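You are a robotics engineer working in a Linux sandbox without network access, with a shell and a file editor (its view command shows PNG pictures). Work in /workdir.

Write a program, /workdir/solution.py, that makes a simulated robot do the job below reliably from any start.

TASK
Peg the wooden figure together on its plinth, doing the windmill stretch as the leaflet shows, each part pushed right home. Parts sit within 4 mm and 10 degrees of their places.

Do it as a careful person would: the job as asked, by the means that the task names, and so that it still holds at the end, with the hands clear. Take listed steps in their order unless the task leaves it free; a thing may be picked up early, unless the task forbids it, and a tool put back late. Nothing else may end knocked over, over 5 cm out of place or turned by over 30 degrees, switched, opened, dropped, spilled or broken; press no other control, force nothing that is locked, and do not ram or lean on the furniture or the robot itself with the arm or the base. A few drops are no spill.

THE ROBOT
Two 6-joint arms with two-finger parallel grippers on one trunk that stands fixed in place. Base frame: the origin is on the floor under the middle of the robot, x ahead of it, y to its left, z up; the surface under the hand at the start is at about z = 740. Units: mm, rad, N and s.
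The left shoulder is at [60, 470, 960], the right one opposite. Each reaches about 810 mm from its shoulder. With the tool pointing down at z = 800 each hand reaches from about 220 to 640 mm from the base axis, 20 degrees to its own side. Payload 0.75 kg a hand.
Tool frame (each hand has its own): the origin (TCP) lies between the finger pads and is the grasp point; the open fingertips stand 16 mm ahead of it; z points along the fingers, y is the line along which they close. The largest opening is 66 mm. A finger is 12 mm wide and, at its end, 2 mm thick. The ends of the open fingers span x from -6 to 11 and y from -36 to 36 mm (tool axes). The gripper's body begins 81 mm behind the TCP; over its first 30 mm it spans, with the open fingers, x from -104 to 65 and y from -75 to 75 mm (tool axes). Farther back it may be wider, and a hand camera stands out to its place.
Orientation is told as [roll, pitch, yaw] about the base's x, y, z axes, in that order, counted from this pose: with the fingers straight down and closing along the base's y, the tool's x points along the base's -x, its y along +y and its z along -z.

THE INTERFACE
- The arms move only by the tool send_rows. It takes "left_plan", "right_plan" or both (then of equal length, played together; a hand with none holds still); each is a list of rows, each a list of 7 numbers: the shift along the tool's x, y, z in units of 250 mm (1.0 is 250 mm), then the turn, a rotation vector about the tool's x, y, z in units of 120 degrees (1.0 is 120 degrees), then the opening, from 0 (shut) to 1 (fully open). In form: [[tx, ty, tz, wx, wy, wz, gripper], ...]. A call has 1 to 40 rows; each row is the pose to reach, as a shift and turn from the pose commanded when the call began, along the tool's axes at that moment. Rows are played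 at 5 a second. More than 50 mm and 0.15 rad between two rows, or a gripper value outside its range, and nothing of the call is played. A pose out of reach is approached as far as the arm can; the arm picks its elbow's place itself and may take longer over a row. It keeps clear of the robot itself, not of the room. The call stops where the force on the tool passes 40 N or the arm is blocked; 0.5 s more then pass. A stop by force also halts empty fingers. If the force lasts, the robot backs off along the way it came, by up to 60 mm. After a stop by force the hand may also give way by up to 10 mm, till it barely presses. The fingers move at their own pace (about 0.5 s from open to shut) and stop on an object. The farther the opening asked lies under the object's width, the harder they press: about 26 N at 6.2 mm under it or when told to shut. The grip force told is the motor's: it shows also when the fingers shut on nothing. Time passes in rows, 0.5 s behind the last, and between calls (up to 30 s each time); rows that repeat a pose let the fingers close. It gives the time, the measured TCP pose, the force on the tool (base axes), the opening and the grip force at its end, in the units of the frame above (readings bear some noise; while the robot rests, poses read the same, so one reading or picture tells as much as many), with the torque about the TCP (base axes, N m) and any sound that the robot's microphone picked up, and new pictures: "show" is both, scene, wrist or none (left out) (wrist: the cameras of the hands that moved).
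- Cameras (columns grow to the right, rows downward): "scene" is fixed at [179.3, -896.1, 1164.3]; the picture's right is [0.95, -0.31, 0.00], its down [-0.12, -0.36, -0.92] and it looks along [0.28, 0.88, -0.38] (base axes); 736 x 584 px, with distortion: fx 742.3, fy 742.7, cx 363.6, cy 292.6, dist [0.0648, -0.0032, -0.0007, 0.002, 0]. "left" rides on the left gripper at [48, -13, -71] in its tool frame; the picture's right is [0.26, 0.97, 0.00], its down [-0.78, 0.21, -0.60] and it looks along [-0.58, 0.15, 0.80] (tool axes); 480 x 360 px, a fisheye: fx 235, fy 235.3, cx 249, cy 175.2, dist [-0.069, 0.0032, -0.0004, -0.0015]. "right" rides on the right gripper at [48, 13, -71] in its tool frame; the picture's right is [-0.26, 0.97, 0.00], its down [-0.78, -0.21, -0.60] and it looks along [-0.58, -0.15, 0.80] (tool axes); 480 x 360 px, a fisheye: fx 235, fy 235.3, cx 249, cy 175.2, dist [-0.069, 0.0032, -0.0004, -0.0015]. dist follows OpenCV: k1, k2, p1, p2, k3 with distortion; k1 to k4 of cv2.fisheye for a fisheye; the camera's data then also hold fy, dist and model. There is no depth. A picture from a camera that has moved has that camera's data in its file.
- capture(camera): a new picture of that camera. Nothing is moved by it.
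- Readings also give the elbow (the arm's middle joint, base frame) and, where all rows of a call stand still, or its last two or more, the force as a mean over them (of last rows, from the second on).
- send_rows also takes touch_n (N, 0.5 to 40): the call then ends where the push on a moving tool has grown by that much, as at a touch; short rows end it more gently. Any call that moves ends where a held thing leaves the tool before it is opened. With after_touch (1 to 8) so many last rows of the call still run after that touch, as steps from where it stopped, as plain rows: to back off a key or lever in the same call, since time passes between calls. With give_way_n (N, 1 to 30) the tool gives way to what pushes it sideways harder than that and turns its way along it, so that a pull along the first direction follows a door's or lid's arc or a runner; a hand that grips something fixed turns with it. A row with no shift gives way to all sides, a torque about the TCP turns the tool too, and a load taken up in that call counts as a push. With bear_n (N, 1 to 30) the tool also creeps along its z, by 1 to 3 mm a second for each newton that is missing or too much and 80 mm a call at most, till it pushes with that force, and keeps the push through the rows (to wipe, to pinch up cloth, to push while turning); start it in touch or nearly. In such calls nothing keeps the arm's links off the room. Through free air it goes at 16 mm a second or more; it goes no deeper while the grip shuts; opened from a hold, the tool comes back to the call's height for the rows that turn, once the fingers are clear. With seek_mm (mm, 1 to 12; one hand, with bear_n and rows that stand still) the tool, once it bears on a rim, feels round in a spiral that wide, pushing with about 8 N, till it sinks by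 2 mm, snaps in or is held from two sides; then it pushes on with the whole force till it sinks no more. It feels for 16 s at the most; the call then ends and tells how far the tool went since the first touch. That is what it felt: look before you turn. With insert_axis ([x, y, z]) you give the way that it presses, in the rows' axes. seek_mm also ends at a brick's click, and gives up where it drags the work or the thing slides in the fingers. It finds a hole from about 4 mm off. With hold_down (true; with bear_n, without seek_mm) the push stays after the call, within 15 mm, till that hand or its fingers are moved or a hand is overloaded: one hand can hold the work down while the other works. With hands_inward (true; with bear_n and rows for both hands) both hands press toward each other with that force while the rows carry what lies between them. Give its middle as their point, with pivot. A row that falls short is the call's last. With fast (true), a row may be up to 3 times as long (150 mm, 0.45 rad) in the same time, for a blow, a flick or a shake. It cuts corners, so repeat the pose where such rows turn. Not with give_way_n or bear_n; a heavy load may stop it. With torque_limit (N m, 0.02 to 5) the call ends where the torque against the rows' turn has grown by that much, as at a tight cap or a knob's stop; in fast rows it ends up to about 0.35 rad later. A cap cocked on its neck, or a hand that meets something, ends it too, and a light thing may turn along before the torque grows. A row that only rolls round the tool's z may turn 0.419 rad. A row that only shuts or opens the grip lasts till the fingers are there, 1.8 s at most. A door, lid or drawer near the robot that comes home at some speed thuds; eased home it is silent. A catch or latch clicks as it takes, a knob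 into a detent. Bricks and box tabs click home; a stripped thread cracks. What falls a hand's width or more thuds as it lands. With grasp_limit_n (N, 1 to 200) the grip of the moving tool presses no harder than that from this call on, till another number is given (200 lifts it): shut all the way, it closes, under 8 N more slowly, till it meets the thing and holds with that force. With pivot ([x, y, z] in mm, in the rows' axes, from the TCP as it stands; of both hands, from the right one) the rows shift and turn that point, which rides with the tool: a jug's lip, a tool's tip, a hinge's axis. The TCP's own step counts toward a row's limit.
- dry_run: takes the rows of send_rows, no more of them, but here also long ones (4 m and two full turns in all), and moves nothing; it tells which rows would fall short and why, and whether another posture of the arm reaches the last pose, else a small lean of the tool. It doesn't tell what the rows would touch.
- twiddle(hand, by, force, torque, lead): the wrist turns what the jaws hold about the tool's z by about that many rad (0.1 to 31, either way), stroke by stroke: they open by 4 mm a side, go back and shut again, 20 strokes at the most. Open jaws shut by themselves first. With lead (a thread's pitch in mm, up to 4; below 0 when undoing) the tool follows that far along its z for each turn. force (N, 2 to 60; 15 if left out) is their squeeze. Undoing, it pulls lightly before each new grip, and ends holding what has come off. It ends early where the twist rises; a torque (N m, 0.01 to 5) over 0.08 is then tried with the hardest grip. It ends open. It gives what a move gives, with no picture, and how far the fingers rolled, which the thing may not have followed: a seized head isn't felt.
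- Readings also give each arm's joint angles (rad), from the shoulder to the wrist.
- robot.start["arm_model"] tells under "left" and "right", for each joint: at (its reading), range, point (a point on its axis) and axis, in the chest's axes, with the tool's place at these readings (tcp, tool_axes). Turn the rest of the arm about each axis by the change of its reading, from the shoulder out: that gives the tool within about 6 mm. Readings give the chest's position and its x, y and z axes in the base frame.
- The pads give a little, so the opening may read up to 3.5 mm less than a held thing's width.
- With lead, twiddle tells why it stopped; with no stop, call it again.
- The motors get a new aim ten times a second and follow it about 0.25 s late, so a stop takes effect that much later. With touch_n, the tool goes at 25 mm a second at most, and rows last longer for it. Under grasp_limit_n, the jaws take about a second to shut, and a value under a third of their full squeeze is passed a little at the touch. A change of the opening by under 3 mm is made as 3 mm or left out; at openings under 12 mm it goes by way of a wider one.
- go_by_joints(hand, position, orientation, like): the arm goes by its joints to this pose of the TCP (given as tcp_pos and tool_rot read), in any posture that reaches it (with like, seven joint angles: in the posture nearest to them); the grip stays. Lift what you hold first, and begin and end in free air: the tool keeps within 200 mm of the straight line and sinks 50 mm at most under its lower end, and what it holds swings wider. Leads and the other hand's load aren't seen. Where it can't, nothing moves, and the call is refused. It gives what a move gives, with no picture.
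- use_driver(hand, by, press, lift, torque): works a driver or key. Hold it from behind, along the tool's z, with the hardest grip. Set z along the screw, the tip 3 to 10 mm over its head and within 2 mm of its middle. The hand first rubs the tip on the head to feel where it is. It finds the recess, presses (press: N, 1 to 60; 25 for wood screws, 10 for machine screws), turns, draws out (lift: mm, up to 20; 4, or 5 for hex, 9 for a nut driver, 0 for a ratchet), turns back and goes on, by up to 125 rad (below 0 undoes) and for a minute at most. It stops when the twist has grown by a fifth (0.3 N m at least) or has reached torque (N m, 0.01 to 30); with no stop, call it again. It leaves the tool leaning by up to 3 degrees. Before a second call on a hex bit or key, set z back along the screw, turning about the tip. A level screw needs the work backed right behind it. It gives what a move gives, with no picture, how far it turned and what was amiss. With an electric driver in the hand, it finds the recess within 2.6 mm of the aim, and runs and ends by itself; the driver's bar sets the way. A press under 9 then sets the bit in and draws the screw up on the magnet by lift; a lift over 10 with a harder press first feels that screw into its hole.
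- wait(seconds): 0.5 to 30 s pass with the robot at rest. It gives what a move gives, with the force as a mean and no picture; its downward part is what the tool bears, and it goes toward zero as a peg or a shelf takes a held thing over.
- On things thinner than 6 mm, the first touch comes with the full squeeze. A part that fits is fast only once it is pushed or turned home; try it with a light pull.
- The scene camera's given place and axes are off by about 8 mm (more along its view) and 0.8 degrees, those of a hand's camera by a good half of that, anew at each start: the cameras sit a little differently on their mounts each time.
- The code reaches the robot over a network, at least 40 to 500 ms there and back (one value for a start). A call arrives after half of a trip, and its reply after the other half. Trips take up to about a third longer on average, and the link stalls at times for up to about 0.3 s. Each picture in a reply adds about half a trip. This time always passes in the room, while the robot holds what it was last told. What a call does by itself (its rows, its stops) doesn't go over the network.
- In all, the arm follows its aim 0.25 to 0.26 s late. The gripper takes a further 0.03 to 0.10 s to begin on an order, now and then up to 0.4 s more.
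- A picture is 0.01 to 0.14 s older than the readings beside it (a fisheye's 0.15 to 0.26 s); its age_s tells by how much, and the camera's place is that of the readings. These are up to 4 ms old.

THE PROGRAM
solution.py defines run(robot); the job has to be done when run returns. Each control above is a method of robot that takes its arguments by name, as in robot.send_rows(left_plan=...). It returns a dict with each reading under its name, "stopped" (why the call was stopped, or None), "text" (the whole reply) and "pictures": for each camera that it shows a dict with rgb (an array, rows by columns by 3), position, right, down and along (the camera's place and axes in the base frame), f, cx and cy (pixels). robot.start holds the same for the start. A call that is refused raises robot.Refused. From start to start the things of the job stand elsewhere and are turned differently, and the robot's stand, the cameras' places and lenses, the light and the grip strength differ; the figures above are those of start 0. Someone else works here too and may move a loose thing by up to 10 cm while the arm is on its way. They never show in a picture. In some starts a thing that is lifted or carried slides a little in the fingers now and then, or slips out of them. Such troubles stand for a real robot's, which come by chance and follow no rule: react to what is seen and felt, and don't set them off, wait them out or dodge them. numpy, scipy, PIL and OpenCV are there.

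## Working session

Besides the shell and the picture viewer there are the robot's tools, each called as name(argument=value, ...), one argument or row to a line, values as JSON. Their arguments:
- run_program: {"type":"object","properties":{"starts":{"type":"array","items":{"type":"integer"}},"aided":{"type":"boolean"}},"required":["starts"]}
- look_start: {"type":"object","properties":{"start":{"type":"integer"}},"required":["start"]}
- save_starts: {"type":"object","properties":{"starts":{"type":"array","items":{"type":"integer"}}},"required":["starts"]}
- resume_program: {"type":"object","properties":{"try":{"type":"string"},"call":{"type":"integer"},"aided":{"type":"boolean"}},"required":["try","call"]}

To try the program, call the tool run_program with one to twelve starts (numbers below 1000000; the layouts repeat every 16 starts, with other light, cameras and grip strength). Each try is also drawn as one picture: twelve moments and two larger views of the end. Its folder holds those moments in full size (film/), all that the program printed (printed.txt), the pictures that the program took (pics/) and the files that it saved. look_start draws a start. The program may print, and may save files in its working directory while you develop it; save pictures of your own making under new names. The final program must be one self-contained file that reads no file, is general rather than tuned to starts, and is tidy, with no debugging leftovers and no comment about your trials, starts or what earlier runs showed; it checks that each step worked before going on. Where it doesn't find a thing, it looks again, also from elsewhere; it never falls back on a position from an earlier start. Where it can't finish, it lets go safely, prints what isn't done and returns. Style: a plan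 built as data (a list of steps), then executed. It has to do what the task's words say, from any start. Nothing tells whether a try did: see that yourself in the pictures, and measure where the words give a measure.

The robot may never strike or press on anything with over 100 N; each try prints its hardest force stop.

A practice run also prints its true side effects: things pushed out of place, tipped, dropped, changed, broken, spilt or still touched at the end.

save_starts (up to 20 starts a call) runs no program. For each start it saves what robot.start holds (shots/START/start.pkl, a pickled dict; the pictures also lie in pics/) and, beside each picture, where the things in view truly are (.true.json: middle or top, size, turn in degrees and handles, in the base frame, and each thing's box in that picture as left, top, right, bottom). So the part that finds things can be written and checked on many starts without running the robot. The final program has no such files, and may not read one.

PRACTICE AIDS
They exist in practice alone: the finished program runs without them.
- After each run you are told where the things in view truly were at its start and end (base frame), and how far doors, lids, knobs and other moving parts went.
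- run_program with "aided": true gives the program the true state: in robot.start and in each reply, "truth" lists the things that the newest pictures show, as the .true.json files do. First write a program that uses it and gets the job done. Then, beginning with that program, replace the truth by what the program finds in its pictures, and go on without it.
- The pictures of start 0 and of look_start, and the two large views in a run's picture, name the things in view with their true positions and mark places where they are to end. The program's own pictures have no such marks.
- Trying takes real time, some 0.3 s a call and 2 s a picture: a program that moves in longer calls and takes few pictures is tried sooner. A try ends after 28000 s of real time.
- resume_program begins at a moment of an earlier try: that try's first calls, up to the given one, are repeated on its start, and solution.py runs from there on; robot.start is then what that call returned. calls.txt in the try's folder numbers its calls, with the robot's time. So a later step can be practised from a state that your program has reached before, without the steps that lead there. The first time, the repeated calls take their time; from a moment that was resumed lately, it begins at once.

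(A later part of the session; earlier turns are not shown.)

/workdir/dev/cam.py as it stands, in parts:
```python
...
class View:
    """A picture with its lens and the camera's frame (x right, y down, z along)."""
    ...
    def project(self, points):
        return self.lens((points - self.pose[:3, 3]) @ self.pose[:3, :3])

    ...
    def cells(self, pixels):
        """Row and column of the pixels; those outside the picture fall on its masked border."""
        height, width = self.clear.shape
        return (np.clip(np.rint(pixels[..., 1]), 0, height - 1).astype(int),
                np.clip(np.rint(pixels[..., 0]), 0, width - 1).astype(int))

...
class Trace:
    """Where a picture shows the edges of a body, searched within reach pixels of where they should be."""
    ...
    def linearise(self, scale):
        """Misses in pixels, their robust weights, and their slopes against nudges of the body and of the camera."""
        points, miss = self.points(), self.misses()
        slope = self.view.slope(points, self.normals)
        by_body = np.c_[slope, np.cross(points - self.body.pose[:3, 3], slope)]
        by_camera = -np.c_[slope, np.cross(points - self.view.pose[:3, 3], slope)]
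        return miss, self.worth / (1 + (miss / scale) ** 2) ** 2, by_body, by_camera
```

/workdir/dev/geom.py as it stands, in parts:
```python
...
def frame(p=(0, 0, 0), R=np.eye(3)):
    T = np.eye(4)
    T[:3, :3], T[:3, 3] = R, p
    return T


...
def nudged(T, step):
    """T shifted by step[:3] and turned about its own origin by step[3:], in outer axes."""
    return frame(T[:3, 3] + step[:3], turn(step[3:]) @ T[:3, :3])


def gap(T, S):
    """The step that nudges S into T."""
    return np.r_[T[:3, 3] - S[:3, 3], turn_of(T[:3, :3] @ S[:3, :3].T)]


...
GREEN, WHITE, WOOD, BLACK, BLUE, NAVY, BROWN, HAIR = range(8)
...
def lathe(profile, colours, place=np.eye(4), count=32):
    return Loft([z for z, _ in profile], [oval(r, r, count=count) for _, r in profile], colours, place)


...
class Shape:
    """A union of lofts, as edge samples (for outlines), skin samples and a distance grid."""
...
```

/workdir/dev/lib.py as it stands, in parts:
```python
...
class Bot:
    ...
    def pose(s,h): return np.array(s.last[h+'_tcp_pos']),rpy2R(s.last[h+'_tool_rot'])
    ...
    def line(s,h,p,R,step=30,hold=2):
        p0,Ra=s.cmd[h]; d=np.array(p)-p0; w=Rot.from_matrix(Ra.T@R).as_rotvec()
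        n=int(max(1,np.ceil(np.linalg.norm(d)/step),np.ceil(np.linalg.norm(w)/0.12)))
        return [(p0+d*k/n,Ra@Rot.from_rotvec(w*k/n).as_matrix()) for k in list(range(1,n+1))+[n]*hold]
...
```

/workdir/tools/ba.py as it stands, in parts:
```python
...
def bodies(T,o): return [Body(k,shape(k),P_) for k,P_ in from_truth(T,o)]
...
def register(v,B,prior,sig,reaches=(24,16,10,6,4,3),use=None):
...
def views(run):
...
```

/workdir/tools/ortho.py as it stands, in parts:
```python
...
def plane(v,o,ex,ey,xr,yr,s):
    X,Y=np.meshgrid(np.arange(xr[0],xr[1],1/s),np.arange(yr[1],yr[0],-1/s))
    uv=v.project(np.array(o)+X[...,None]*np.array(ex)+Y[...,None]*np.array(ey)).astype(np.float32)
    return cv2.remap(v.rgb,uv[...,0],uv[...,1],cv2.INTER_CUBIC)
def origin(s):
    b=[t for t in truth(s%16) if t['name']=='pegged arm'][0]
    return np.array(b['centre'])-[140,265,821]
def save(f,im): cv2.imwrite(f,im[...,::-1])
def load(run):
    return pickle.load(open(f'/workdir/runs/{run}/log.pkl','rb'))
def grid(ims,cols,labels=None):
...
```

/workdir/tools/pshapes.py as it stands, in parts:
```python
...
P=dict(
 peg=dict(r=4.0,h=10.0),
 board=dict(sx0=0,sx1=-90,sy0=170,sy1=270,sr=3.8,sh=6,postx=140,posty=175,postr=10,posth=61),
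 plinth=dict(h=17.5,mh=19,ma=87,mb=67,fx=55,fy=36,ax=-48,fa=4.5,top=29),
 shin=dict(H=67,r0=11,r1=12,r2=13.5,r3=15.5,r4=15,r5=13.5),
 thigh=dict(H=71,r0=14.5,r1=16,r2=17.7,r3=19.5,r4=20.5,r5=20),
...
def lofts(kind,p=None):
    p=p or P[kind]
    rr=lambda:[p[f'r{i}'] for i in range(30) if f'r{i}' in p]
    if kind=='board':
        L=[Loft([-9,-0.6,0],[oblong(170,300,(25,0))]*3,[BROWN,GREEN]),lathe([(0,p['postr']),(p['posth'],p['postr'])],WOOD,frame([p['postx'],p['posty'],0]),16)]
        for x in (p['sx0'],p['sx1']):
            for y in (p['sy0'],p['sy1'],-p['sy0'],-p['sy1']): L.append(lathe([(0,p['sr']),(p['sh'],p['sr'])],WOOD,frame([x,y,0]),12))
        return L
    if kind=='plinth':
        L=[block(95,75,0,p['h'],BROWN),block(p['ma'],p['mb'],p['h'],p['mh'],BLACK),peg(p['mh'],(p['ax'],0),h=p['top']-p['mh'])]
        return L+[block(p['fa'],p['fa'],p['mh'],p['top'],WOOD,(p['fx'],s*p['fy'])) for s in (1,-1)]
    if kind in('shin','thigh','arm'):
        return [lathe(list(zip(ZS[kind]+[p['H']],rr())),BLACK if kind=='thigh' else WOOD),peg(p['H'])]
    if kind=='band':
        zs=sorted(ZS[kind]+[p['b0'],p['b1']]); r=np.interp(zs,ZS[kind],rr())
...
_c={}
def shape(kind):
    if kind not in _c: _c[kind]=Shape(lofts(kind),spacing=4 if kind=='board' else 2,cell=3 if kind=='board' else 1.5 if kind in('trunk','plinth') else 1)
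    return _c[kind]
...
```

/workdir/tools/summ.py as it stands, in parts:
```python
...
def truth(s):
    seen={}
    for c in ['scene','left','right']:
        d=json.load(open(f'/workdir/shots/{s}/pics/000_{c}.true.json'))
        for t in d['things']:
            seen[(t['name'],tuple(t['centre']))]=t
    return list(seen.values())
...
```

View /workdir/view/a.png

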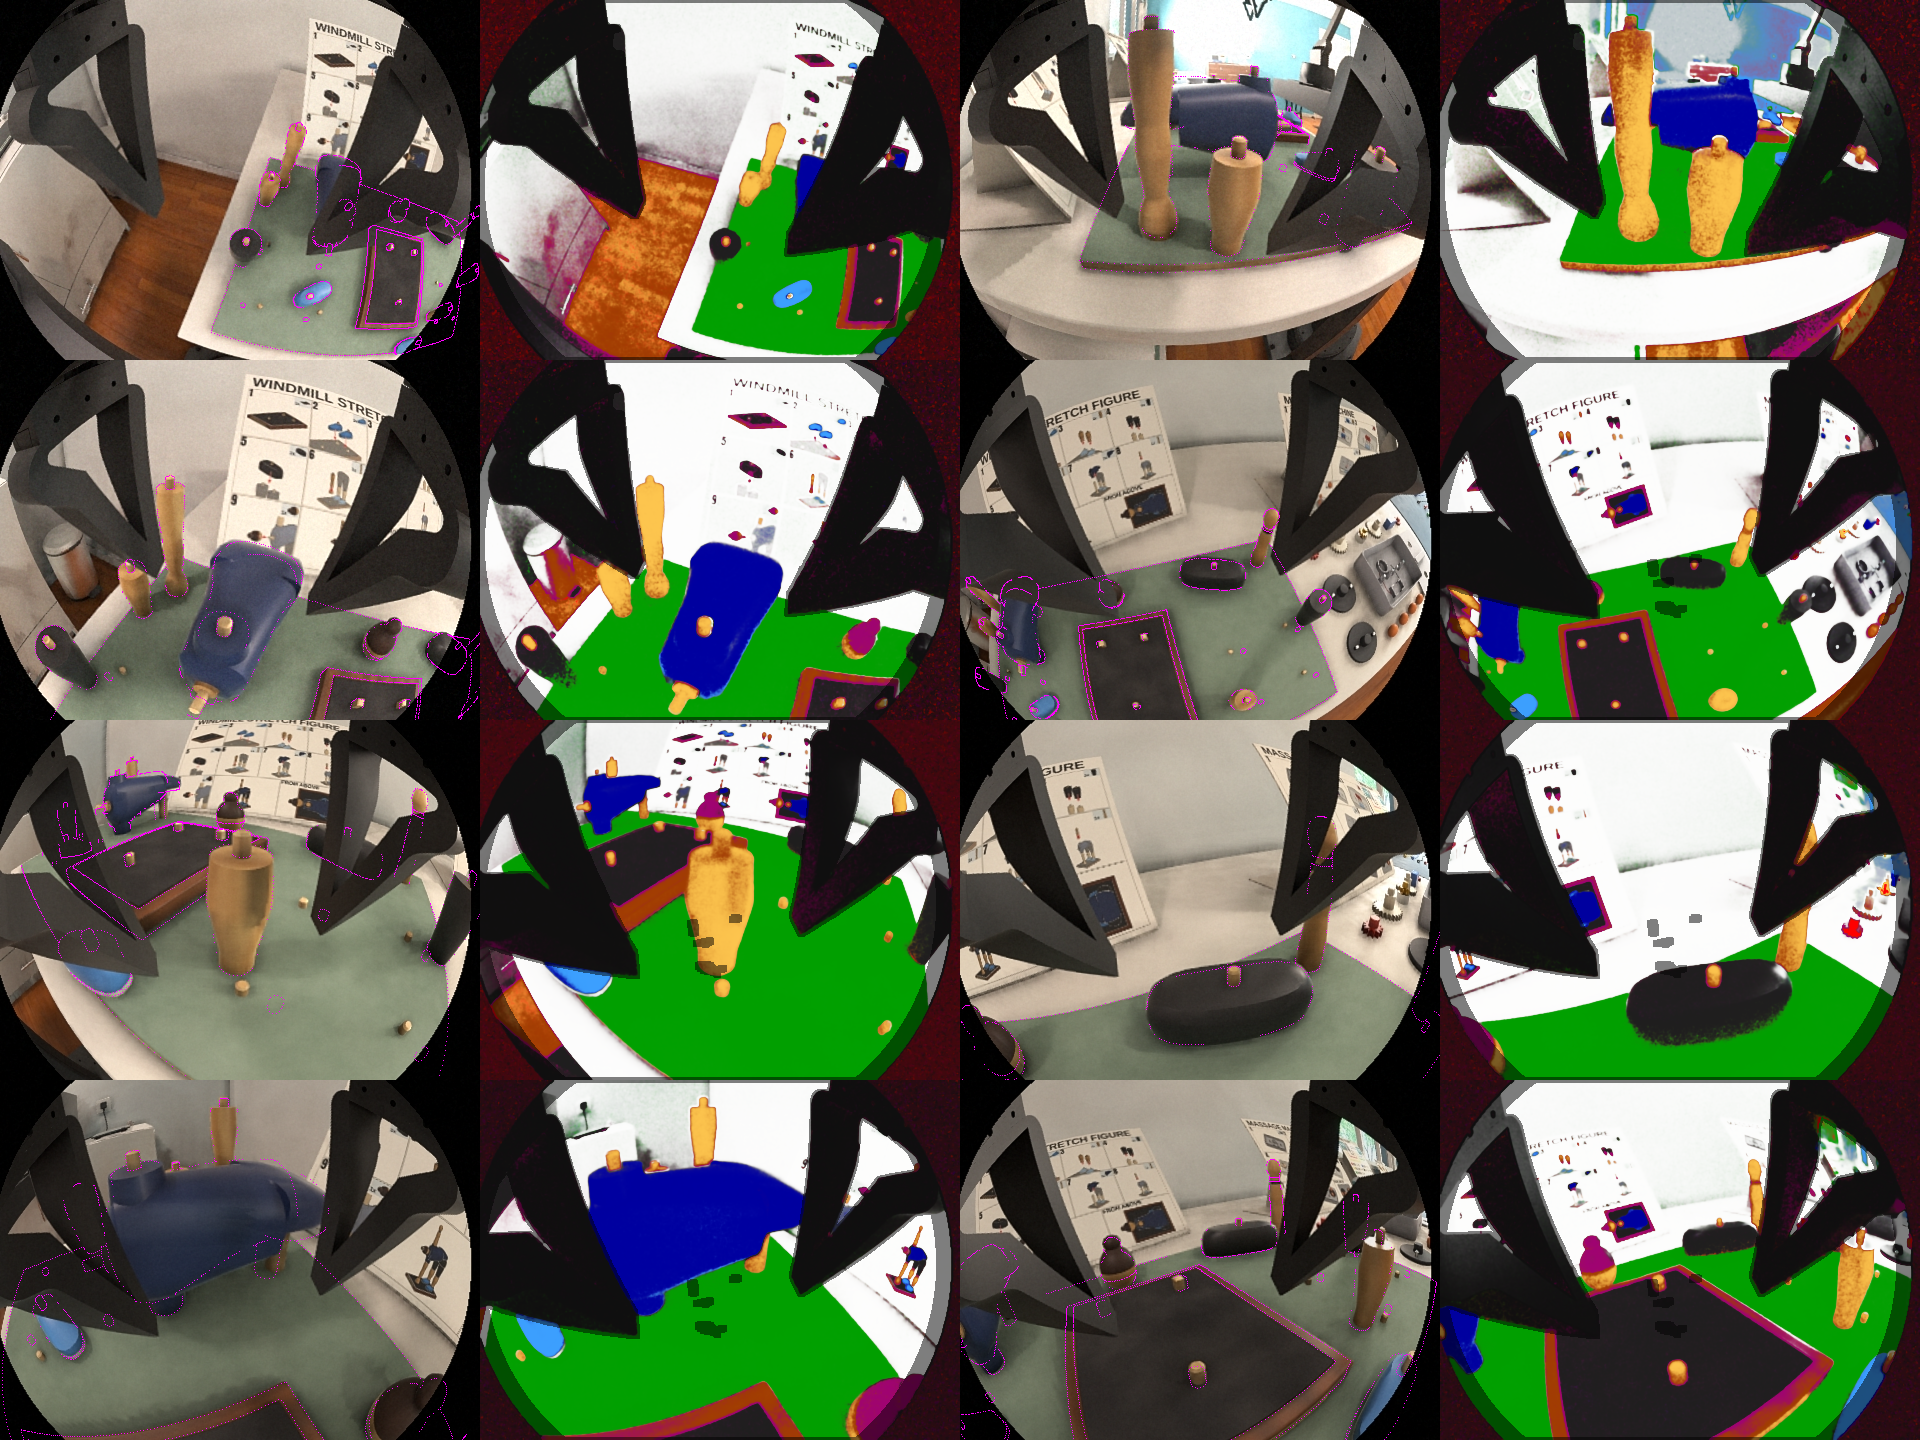

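```bash
cd /workdir; cat > /tmp/t4.py <<'E'
import sys; sys.path.insert(0,'/workdir/tools')
from ba import *
poses={}; acc=[]
for run in ['005_start1','005_start2','005_start14','005_start15','004_start1','004_start2','004_start10']:
    for v in views(run):
        B=bodies(v.T,v.o)
        n=register(v,B,v.told,np.array([8,8,8,.05,.05,.05]))
        poses[run,v.hand,v.k]=(v.pose,n[0],n[1])
        if run=='004_start1' and n[0]>.5*n[1] and n[0]>200:
            vv=v.rgb; v.rgb=vv*v.clear[...,None]; im=plane(v,v.o+[0,0,752],[0,-1,0],[1,0,0],(-320,320),(-170,210),2.5).astype(np.float32); im[im.max(-1)<3]=np.nan; acc.append(im)
    print(run,[int(100*p[1]/max(1,p[2])) for k,p in poses.items() if k[0]==run])
pickle.dump(poses,open('tools/poses.pkl','wb'))
im=np.nan_to_num(np.nanmedian(acc,0)).astype(np.uint8)
for x in range(-150,201,50): cv2.line(im,(0,int((210-x)*2.5)),(1600,int((210-x)*2.5)),(255,255,0),1)
for y in range(-300,301,50): cv2.line(im,(int((320-y)*2.5),0),(int((320-y)*2.5),950),(255,255,0),1)
save('view/a.png',im)
E
python3 /tmp/t4.py 2>&1 | grep -v -i warn
```

```text
(no output)
```

View /workdir/view/a.png

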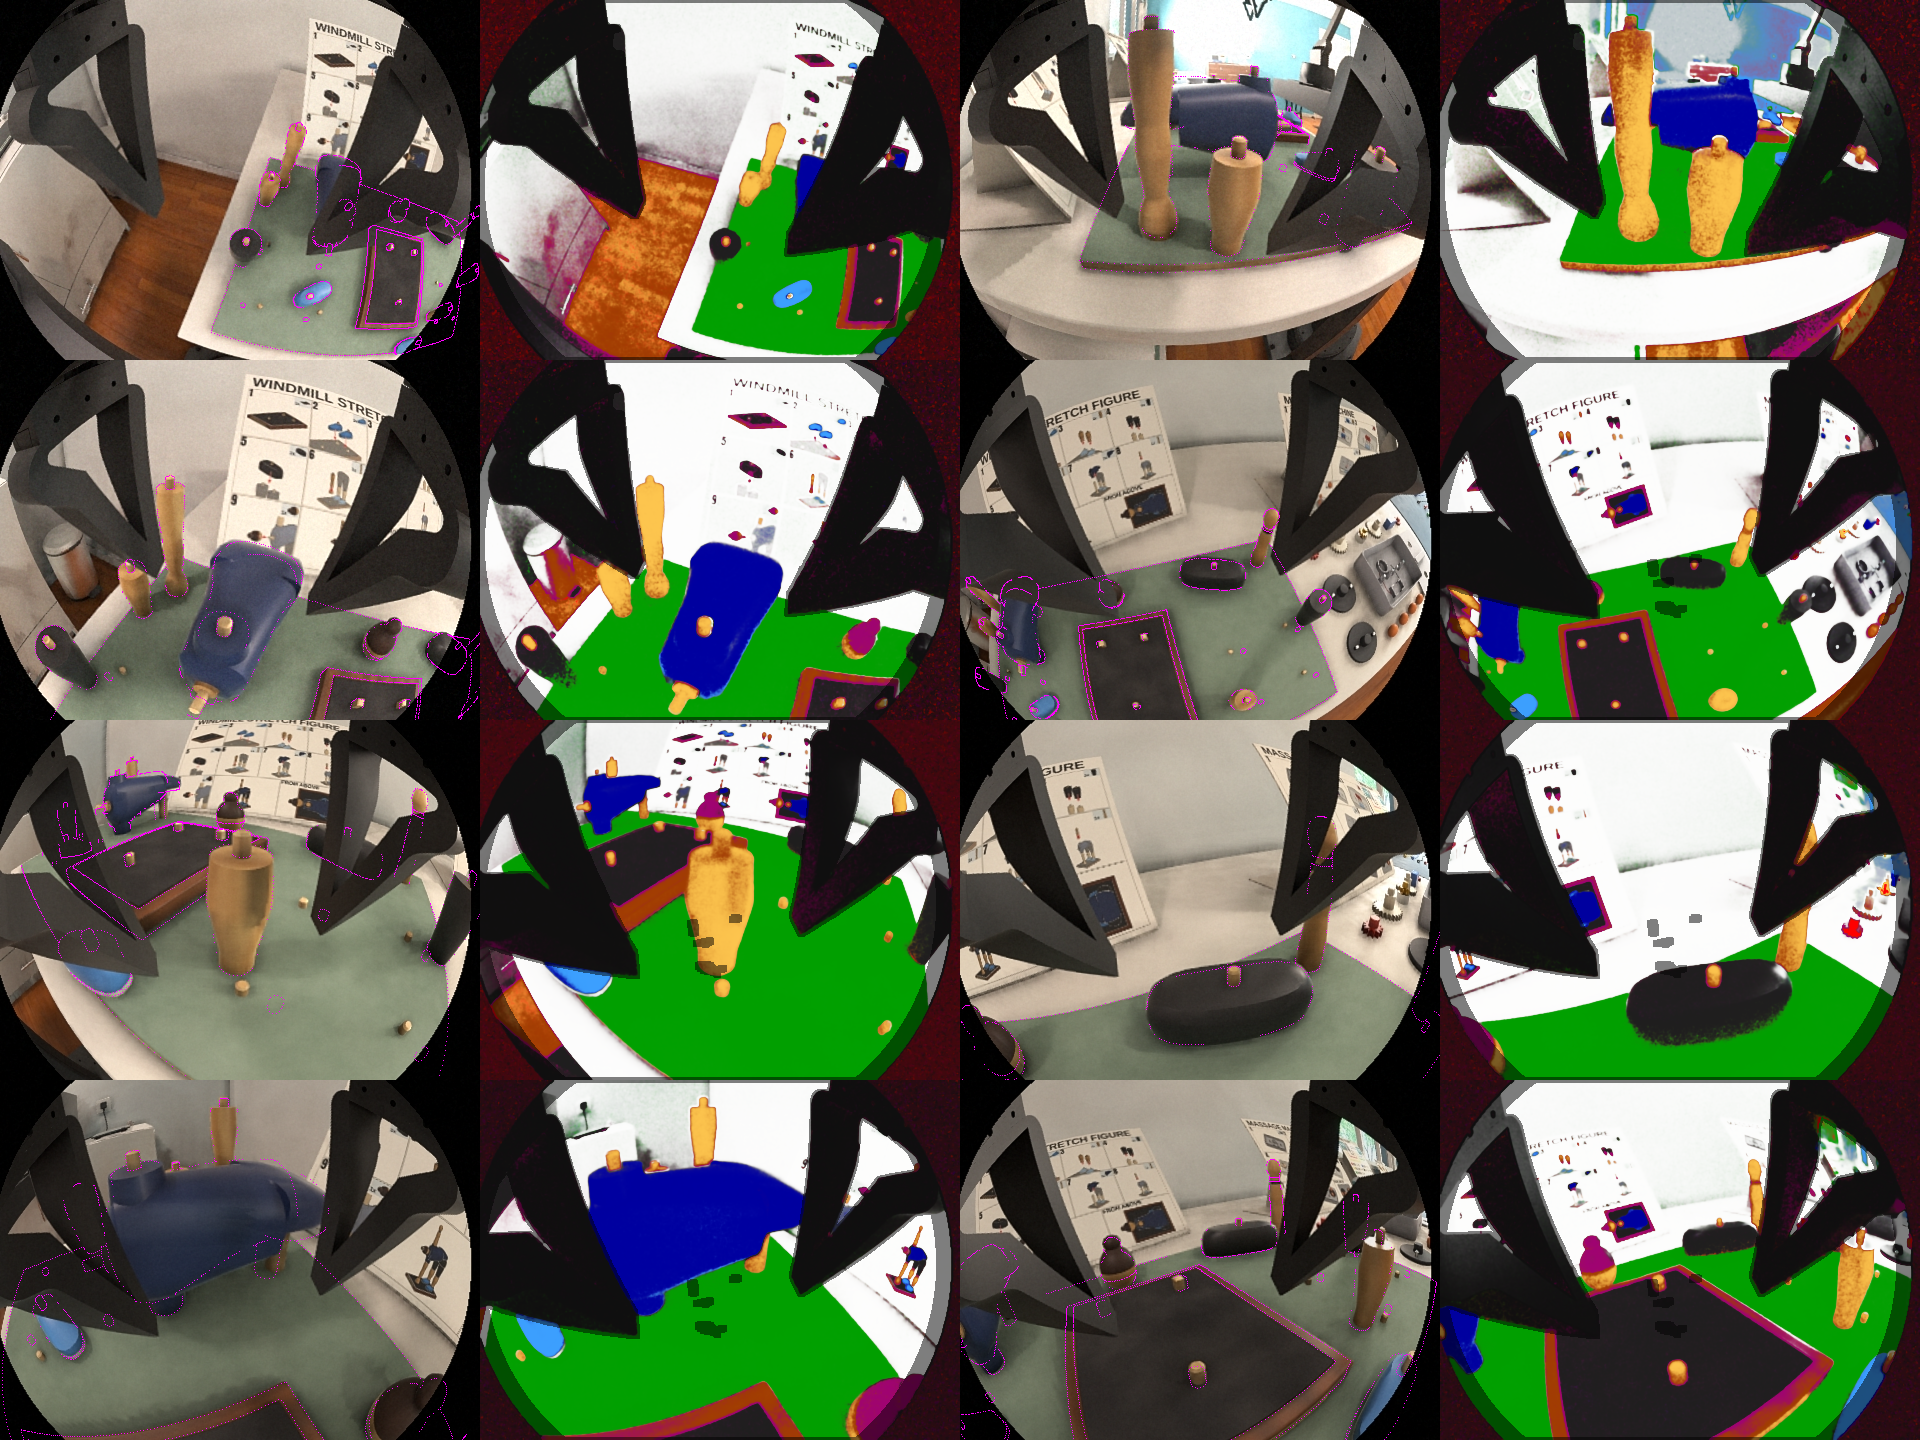

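```bash
cd /workdir; ls -la tools/poses.pkl; cat > /tmp/t4b.py <<'E'
import sys; sys.path.insert(0,'/workdir/tools')
from ba import *
poses=pickle.load(open('tools/poses.pkl','rb'))
for run in sorted({k[0] for k in poses}): print(run,[int(100*p[1]/max(1,p[2])) for k,p in poses.items() if k[0]==run])
A=0;W=0
for v in views('004_start1'):
    v.pose,a,b=poses[v.run,v.hand,v.k]
    if a>.5*b and a>200:
        v.rgb=np.dstack([(v.chance[WOOD]*v.clear*255).astype(np.uint8),v.clear*255,v.clear]); im=plane(v,v.o+[0,0,753],[0,-1,0],[1,0,0],(-320,320),(-170,210),2).astype(np.float32); A=A+im[...,0];W=W+im[...,1]
im=np.dstack([np.clip(A/(W+1)*255,0,255).astype(np.uint8)]*3)
for x in range(-150,201,50): cv2.line(im,(0,int((210-x)*2)),(1600,int((210-x)*2)),(0,90,90),1)
for y in range(-300,301,50): cv2.line(im,(int((320-y)*2),0),(int((320-y)*2),950),(0,90,90),1)
save('view/a.png',im)
n,l,s,c=cv2.connectedComponentsWithStats((A/(W+1)>.5).astype(np.uint8))
for a,b in zip(s,c): print((210-b[1]/2).round(1),(320-b[0]/2).round(1),a[4],end=' | ')
E
python3 /tmp/t4b.py
```

```text
-rw-r--r-- 1 agent agent 57668 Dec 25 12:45 tools/poses.pkl
004_start1 [52, 65, 70, 62, 56, 55, 63, 64, 58, 59, 59, 51, 59, 59, 60, 63, 64, 62, 63, 56, 61, 64, 60, 59, 69, 58, 60, 55, 51, 65, 66, 66, 66, 57, 58, 59, 55, 55, 70, 61, 52, 60, 56, 62, 62, 71, 66, 57, 59, 53]
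004_start10 [59, 60, 70, 63, 59, 60, 54, 63, 56, 53, 70, 67, 55, 63, 57, 56, 55, 66, 65, 51, 57, 48, 54, 61, 58, 56, 76, 68, 51, 62, 64, 56, 62, 53, 60, 56, 49, 56, 56, 64, 54, 52, 53, 64, 62, 66, 63, 62, 59, 55]
004_start2 [65, 58, 65, 60, 49, 50, 61, 62, 61, 56, 59, 49, 61, 58, 53, 60, 63, 56, 66, 59, 58, 61, 62, 56, 53, 60, 65, 76, 56, 66, 60, 57, 58, 56, 60, 60, 53, 50, 63, 59, 51, 54, 61, 58, 61, 63, 66, 58, 65, 62]
005_start1 [52, 50, 38, 51, 49, 51, 60, 59, 59, 48, 37, 36, 34, 39, 37, 58, 56, 54, 59, 53, 59, 67, 74, 61, 58]
005_start14 [52, 49, 34, 59, 47, 68, 63, 43, 49, 47, 66, 60, 65, 54, 56, 70, 41, 59, 45, 54, 45, 44, 67, 38, 61, 45, 42, 43, 44, 39, 44, 50, 57, 61, 47, 51, 50, 46]
005_start15 [56, 47, 45, 57, 50, 46, 71, 61, 49, 56, 54, 57, 58, 59, 36, 60, 51, 2, 52, 63, 45, 8, 46, 45, 53, 64, 43, 31, 34, 39, 46, 14, 71, 67, 51, 56, 57, 55, 50, 58, 53]
005_start2 [64, 48, 43, 51, 57, 57, 55, 51, 43, 64, 55, 60, 46, 48, 60, 59, 52, 56, 39, 51, 43, 63, 65, 62, 52, 65, 43, 20, 47, 42, 45, 49, 52, 45, 45, 48, 54, 60, 46, 51, 55]
19.1 0.9 954327 | 159.9 -268.9 4139 | 147.7 268.5 3421 | 88.8 -268.5 5499 | 15.2 260.6 245 | 15.1 -250.2 170 | 5.2 -150.3 176 | -45.2 254.7 4295 | -75.1 148.3 54 | -75.4 -249.2 87 | -84.7 245.2 207 | -90.1 -149.9 180 | 
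```

```bash
cd /workdir; python3 - <<'E'
import re
s=open('tools/pshapes.py').read()
s=s.replace("sx0=0,sx1=-90,sy0=170,sy1=270,","**{f's{k}{i}':v for i,xy in enumerate([(15,260),(15,-250),(5,-150),(-75,150),(-75,-250),(-85,245),(-90,-150)]) for k,v in zip('xy',xy)},side=-0.6,")
s=s.replace("""        for x in (p['sx0'],p['sx1']):
            for y in (p['sy0'],p['sy1'],-p['sy0'],-p['sy1']): L.append(lathe([(0,p['sr']),(p['sh'],p['sr'])],WOOD,frame([x,y,0]),12))""","""        for i in range(7): L.append(lathe([(0,p['sr']),(p['sh'],p['sr'])],WOOD,frame([p[f'sx{i}'],p[f'sy{i}'],0]),12))""")
s=s.replace("[-9,-0.6,0]","[-9,p['side'],0]")
open('tools/pshapes.py','w').write(s)
E
cat > tools/fitshape.py <<'E'
import sys; sys.path.insert(0,'/workdir/tools')
from ba import *
import pshapes, copy, time
poses=pickle.load(open('/workdir/tools/poses.pkl','rb'))
bp=pickle.load(open('/workdir/tools/bp.pkl','rb')) if os.path.exists('/workdir/tools/bp.pkl') else {}
RUNS=sys.argv[2].split(',') if len(sys.argv)>2 else ['005_start1','005_start2','005_start14','005_start15','004_start1']
FIX={('peg','zz'),('plinth','top')}
names=[(k,a) for k in P for a in P[k] if (k,a) not in FIX]; idx={n:i for i,n in enumerate(names)}
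def sig(k,a):
    if a=='taper': return .05
    if a in('n','cn') or (a[0]=='n' and a[1:].isdigit()) or (a[:2]=='cn'): return .2
    if k=='trunk' and a[0]=='t': return 5
    return 1.5
for reach in map(int,sys.argv[1].split(',')):
    pshapes._c.clear(); D={}
    for k in P:
        if k=='peg': continue
        S=shape(k); D[k]=([],[])
        for n in names:
            if n[0] in(k,'peg'):
                e=sig(*n)*.01; P[n[0]][n[1]]+=e; S2=Shape(lofts(k),like=S); P[n[0]][n[1]]-=e
                D[k][0].append(idx[n]); D[k][1].append(((S2.points-S.points)/e).astype(np.float32))
        D[k]=(np.array(D[k][0]),np.stack(D[k][1],-1))
    NP=len(names); bidx={}; N=NP+4*130; H=np.zeros((N,N)); g=np.zeros(N); back=[]; stat={k:[] for k in P}; nominal={}
    for run in RUNS:
        for v in views(run):
            key=(run,v.hand,v.k); B=bodies(v.T,v.o)
            for b in B:
                b.key=(run.split('_')[1],b.kind,tuple(np.rint(b.pose[:2,3]/8)))
                nominal[b.key]=b.pose.copy(); b.pose=nudged(b.pose,bp.get(b.key,np.zeros(6)))
            if key in poses and poses[key][1]>.3*poses[key][2]: v.pose=poses[key][0]; n=register(v,B,v.told,np.array([12,12,12,.06,.06,.06]),(4,3))
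            else: n=register(v,B,v.told,np.array([8,8,8,.05,.05,.05]))
            poses[key]=(v.pose,n[0],n[1])
            if n[0]<.35*n[1]: continue
            Hcc=np.diag(1/np.array([12,12,12,.06,.06,.06])**2); Hc=np.zeros((6,N)); gc=np.zeros(6)
            for b in B:
                t=Trace(v,b,B,reach if b.kind in('trunk',) else min(reach,4))
                if not len(t.index): continue
                m,w,Jb,Jc=t.linearise(max(1.2,reach/2) if b.kind in('trunk','shoe','hip','head','arm','band') else 1.2); w=w/4
                stat[b.kind].append(m[t.worth>.3])
                cols,d=D[b.kind]; Js=np.einsum('ni,nik->nk',Jb[:,:3]@b.pose[:3,:3],d[t.index])
                if b.kind not in('board','plinth'):
                    j=NP+4*bidx.setdefault(b.key,len(bidx)); cols=np.r_[cols,j,j+1,j+2,j+3]; Js=np.c_[Js,Jb[:,[0,1,2,5]]]
                H[np.ix_(cols,cols)]+=Js.T@(Js*w[:,None]); g[cols]+=Js.T@(w*m); Hc[:,cols]+=Jc.T@(Js*w[:,None]); Hcc=Hcc+Jc.T@(Jc*w[:,None]); gc+=Jc.T@(w*m)
            K=np.linalg.inv(Hcc); H-=Hc.T@K@Hc; g-=Hc.T@K@gc; back.append((key,K,Hc,gc))
    pr=np.ones(N); pr[:NP]=[1/sig(*n)**2 for n in names]
    for key,j in bidx.items():
        s=np.array([.4,.4,.1,.006]) if key[1]!='trunk' else np.array([3,.3,.1,.001]); pr[NP+4*j:NP+4*j+4]=1/s**2; g[NP+4*j:NP+4*j+4]+=bp.get(key,np.zeros(6))[[0,1,2,5]]/s**2
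    x=-np.linalg.solve(H+np.diag(pr),g)*1.0
    for n,i in idx.items(): P[n[0]][n[1]]=round(float(P[n[0]][n[1]]+x[i]),3)
    for key,j in bidx.items(): e=bp.setdefault(key,np.zeros(6)); e[[0,1,2,5]]+=x[NP+4*j:NP+4*j+4]
    for key,K,Hc,gc in back: poses[key]=(nudged(poses[key][0],-K@(gc+Hc@x)),)+poses[key][1:]
    print(reach,{k:round(float(np.median(abs(np.concatenate(s)))),2) for k,s in stat.items() if s},flush=True)
    json.dump(P,open('/workdir/tools/P.json','w')); pickle.dump(poses,open('/workdir/tools/poses.pkl','wb')); pickle.dump(bp,open('/workdir/tools/bp.pkl','wb'))
for k in P: print(k,{a:round(b,1) for a,b in P[k].items()})
E
time python3 tools/fitshape.py 8,8,6,6,4,4
```

```text
8 {'board': 0.23, 'plinth': 0.71, 'shin': 0.6, 'thigh': 0.43, 'arm': 0.46, 'band': 0.51, 'head': 1.37, 'shoe': 0.62, 'hip': 0.6, 'trunk': 1.7}
8 {'board': 0.22, 'plinth': 0.34, 'shin': 0.38, 'thigh': 0.29, 'arm': 0.32, 'band': 0.36, 'head': 0.42, 'shoe': 0.32, 'hip': 0.31, 'trunk': 1.11}
6 {'board': 0.21, 'plinth': 0.24, 'shin': 0.32, 'thigh': 0.24, 'arm': 0.31, 'band': 0.28, 'head': 0.26, 'shoe': 0.27, 'hip': 0.24, 'trunk': 0.76}
6 {'board': 0.21, 'plinth': 0.23, 'shin': 0.31, 'thigh': 0.24, 'arm': 0.3, 'band': 0.26, 'head': 0.25, 'shoe': 0.26, 'hip': 0.25, 'trunk': 0.76}
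4 {'board': 0.21, 'plinth': 0.23, 'shin': 0.31, 'thigh': 0.24, 'arm': 0.3, 'band': 0.26, 'head': 0.24, 'shoe': 0.27, 'hip': 0.25, 'trunk': 0.68}
4 {'board': 0.22, 'plinth': 0.23, 'shin': 0.3, 'thigh': 0.23, 'arm': 0.3, 'band': 0.25, 'head': 0.23, 'shoe': 0.26, 'hip': 0.24, 'trunk': 0.64}
peg {'r': 3.9, 'h': 10.5}
board {'sx0': 15.0, 'sy0': 260.6, 'sx1': 15.2, 'sy1': -250.6, 'sx2': 5.3, 'sy2': -150.6, 'sx3': -75.3, 'sy3': 150.2, 'sx4': -74.9, 'sy4': -250.5, 'sx5': -85.3, 'sy5': 245.4, 'sx6': -90.2, 'sy6': -150.5, 'side': -0.9, 'sr': 3.3, 'sh': 6.4, 'postx': 149.2, 'posty': 175.4, 'postr': 9.3, 'posth': 60.2}
plinth {'h': 15.3, 'mh': 18.1, 'ma': 85.1, 'mb': 64.9, 'fx': 55.0, 'fy': 33.2, 'ax': -45.4, 'fa': 3.8, 'top': 29}
shin {'H': 66.5, 'r0': 10.3, 'r1': 10.4, 'r2': 13.0, 'r3': 15.6, 'r4': 14.5, 'r5': 13.4}
thigh {'H': 70.4, 'r0': 13.9, 'r1': 15.2, 'r2': 17.1, 'r3': 19.1, 'r4': 20.3, 'r5': 20.2}
arm {'H': 134.7, 'r0': 13.0, 'r1': 14.2, 'r2': 14.0, 'r3': 12.2, 'r4': 8.8, 'r5': 8.0, 'r6': 9.3, 'r7': 10.9, 'r8': 11.1, 'r9': 9.7, 'r10': 10.2, 'r11': 11.6, 'r12': 12.8, 'r13': 12.4, 'r14': 12.2}
band {'b0': 86.6, 'b1': 92.6, 'r0': 11.9, 'r1': 12.4, 'r2': 12.7, 'r3': 11.1, 'r4': 9.5, 'r5': 11.0, 'r6': 10.1, 'r7': 8.7, 'r8': 7.7, 'r9': 9.4, 'r10': 11.7, 'r11': 11.3, 'r12': 9.7, 'r13': 6.5, 'r14': 3.6}
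head {'z0': 24.1, 'r0': 7.8, 'r1': 13.7, 'r2': 18.1, 'r3': 20.5, 'r4': 21.4, 'r5': 20.8, 'r6': 19.5, 'r7': 16.7, 'r8': 13.2, 'r9': 9.8, 'r10': 10.4, 'r11': 7.8, 'r12': 4.1}
shoe {'H': 24.1, 'heel': 17.1, 'toe': 45.1, 'b': 15.0, 'n': 2.7, 'zt': 12.6, 'xt': 11.8, 'bt': 11.4, 'ht': 12.7, 'sole': 4.2, 'taper': -0.0}
hip {'H': 34.6, 'a0': 21.8, 'a1': 21.9, 'a2': 22.5, 'a3': 22.9, 'a4': 21.4, 'a5': 20.1, 'b0': 54.0, 'b1': 54.9, 'b2': 55.5, 'b3': 54.6, 'b4': 50.8, 'b5': 44.3, 'n': 3.2}
trunk {'H': 106.3, 'sr0': 15.6, 'sr1': 17.7, 'nz': 57.2, 'nx': 28.6, 'nr': 8.1, 'np': 44.8, 'z0': 53.7, 'a0': 4.0, 'b0': 6.6, 't0': -4.6, 'z1': 55.5, 'a1': 20.0, 'b1': 37.0, 't1': 1.9, 'z2': 54.8, 'a2': 25.1, 'b2': 44.3, 't2': -1.8, 'z3': 57.8, 'a3': 25.5, 'b3': 40.7, 't3': -1.1, 'z4': 59.6, 'a4': 27.8, 'b4': 36.6, 't4': -2.3, 'z5': 61.6, 'a5': 31.9, 'b5': 32.6, 't5': 4.4, 'z6': 61.7, 'a6': 33.7, 'b6': 36.6, 't6': 56.2, 'z7': 74.2, 'a7': 23.5, 'b7': 40.0, 't7': 81.6, 'n': 2.9, 'cz': 64.2, 'cx': 85.4, 'ca0': 42.0, 'cb0': 38.8, 'cz1': 77.9, 'ca1': 29.8, 'cb1': 41.4, 'cz2': 85.9, 'ca2': 21.8, 'cb2': 39.7, 'cz3': 91.8, 'ca3': 7.8, 'cb3': 18.8, 'cx1': 90.3, 'cx2': 84.0, 'cx3': 79.5, 'cn': 3.8}
real	2m23.915s
user	3m54.569s
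sys	0m0.853s
```

```bash
cd /workdir
cat > /tmp/t5.py <<'E'
import sys; sys.path.insert(0,'/workdir/tools')
from ba import *
poses=pickle.load(open('tools/poses.pkl','rb'))
G=np.stack(np.meshgrid(np.arange(-50,130,1.),np.arange(-48,48.1,1.),np.arange(0,120,1.),indexing='ij'),-1).astype(np.float32)
sh=G.shape[:3]; G=G.reshape(-1,3); out=np.zeros(len(G),np.float32); live=np.arange(len(G))
def use(v,o):
    global live
    u=v.project(G[live]+o+[50,175,749]); c=v.cells(u)
    e=(v.chance[GREEN]+v.chance[WHITE]*(v.smooth.mean(-1)>np.exp(v.green[0]+.1)))*v.clear
    out[live]+=e[c]>.6; live=live[out[live]<6]
for s in range(16):
    if s in(9,12,14): continue
    st=pickle.load(open(f'shots/{s}/start.pkl','rb')); v=View(st['pictures']['scene']); B=bodies(truth(s),origin(s))
    n=register(v,B,v.told,np.array([8,8,8,.015,.015,.015])); print(s,n[:2],gap(v.pose,v.told)*[1,1,1,57,57,57])
    if s!=7: use(v,origin(s))
for run in ['005_start1','005_start2','005_start15','004_start1','004_start2']:
    for v in views(run):
        v.pose,a,b=poses[run,v.hand,v.k]
        if a>.45*b and np.linalg.norm(v.pose[:3,3]-v.o-[90,175,810])<380: use(v,v.o)
H=(out<3).reshape(sh); np.save('tools/hull.npy',out.reshape(sh))
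def pic(m,s=3):
    im=cv2.resize(np.dstack([m.T[::-1].astype(np.uint8)*200]*3),None,fx=s,fy=s,interpolation=cv2.INTER_NEAREST); im[::-1][::10*s,:,1]=120; im[:,::10*s,1]=120; return im
xs=[-24,-20,-15,-8,0,10,20,30,40,50,60,70,75,80,90,100,110,118]
a=grid([pic(H[x+50][:],2) for x in xs],9,xs)
zs=[10,20,62,70,78,86,92,100]
b=grid([pic(H[:,48],2),pic(H.any(1),2)]+[pic(H[:,:,z],2) for z in zs],5,['y0','any']+zs)
save('view/a.png',grid([a,b],1))
E
python3 /tmp/t5.py
```

```text
0 (np.int64(919), 1537) [-2.78 -6.35 -3.72  0.32 -0.53  0.47]
1 (np.int64(1082), 1632) [-1.91  9.17 -6.5  -0.05 -0.63 -0.23]
2 (np.int64(1018), 1415) [-4.63 -5.   -1.59 -0.06 -0.06 -0.62]
3 (np.int64(761), 1026) [  0.35 -13.25  -6.39   0.41  -0.62   0.42]
4 (np.int64(902), 1410) [-4.95 -0.18 -2.23 -0.78  0.4  -0.19]
5 (np.int64(959), 1415) [-5.67 -0.87 -5.22 -0.08  0.14  0.34]
6 (np.int64(934), 1408) [-7.1  -1.12  4.35  0.89 -0.37  0.19]
7 (np.int64(640), 1063) [-1.18  1.17  0.12 -0.33 -0.08  0.06]
8 (np.int64(776), 1131) [ 4.22  2.15  1.12 -0.3  -0.27 -0.32]
10 (np.int64(816), 1169) [ -1.01 -13.32  -2.22   0.37   0.32  -0.06]
11 (np.int64(843), 1311) [ -1.52 -10.92   4.22  -0.67   0.2   -0.29]
13 (np.int64(953), 1283) [-4.36 -2.99 -0.83 -0.08 -0.55 -0.39]
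15 (np.int64(1031), 1478) [-7.23  1.14 -3.77  0.45  0.34 -0.28]
```

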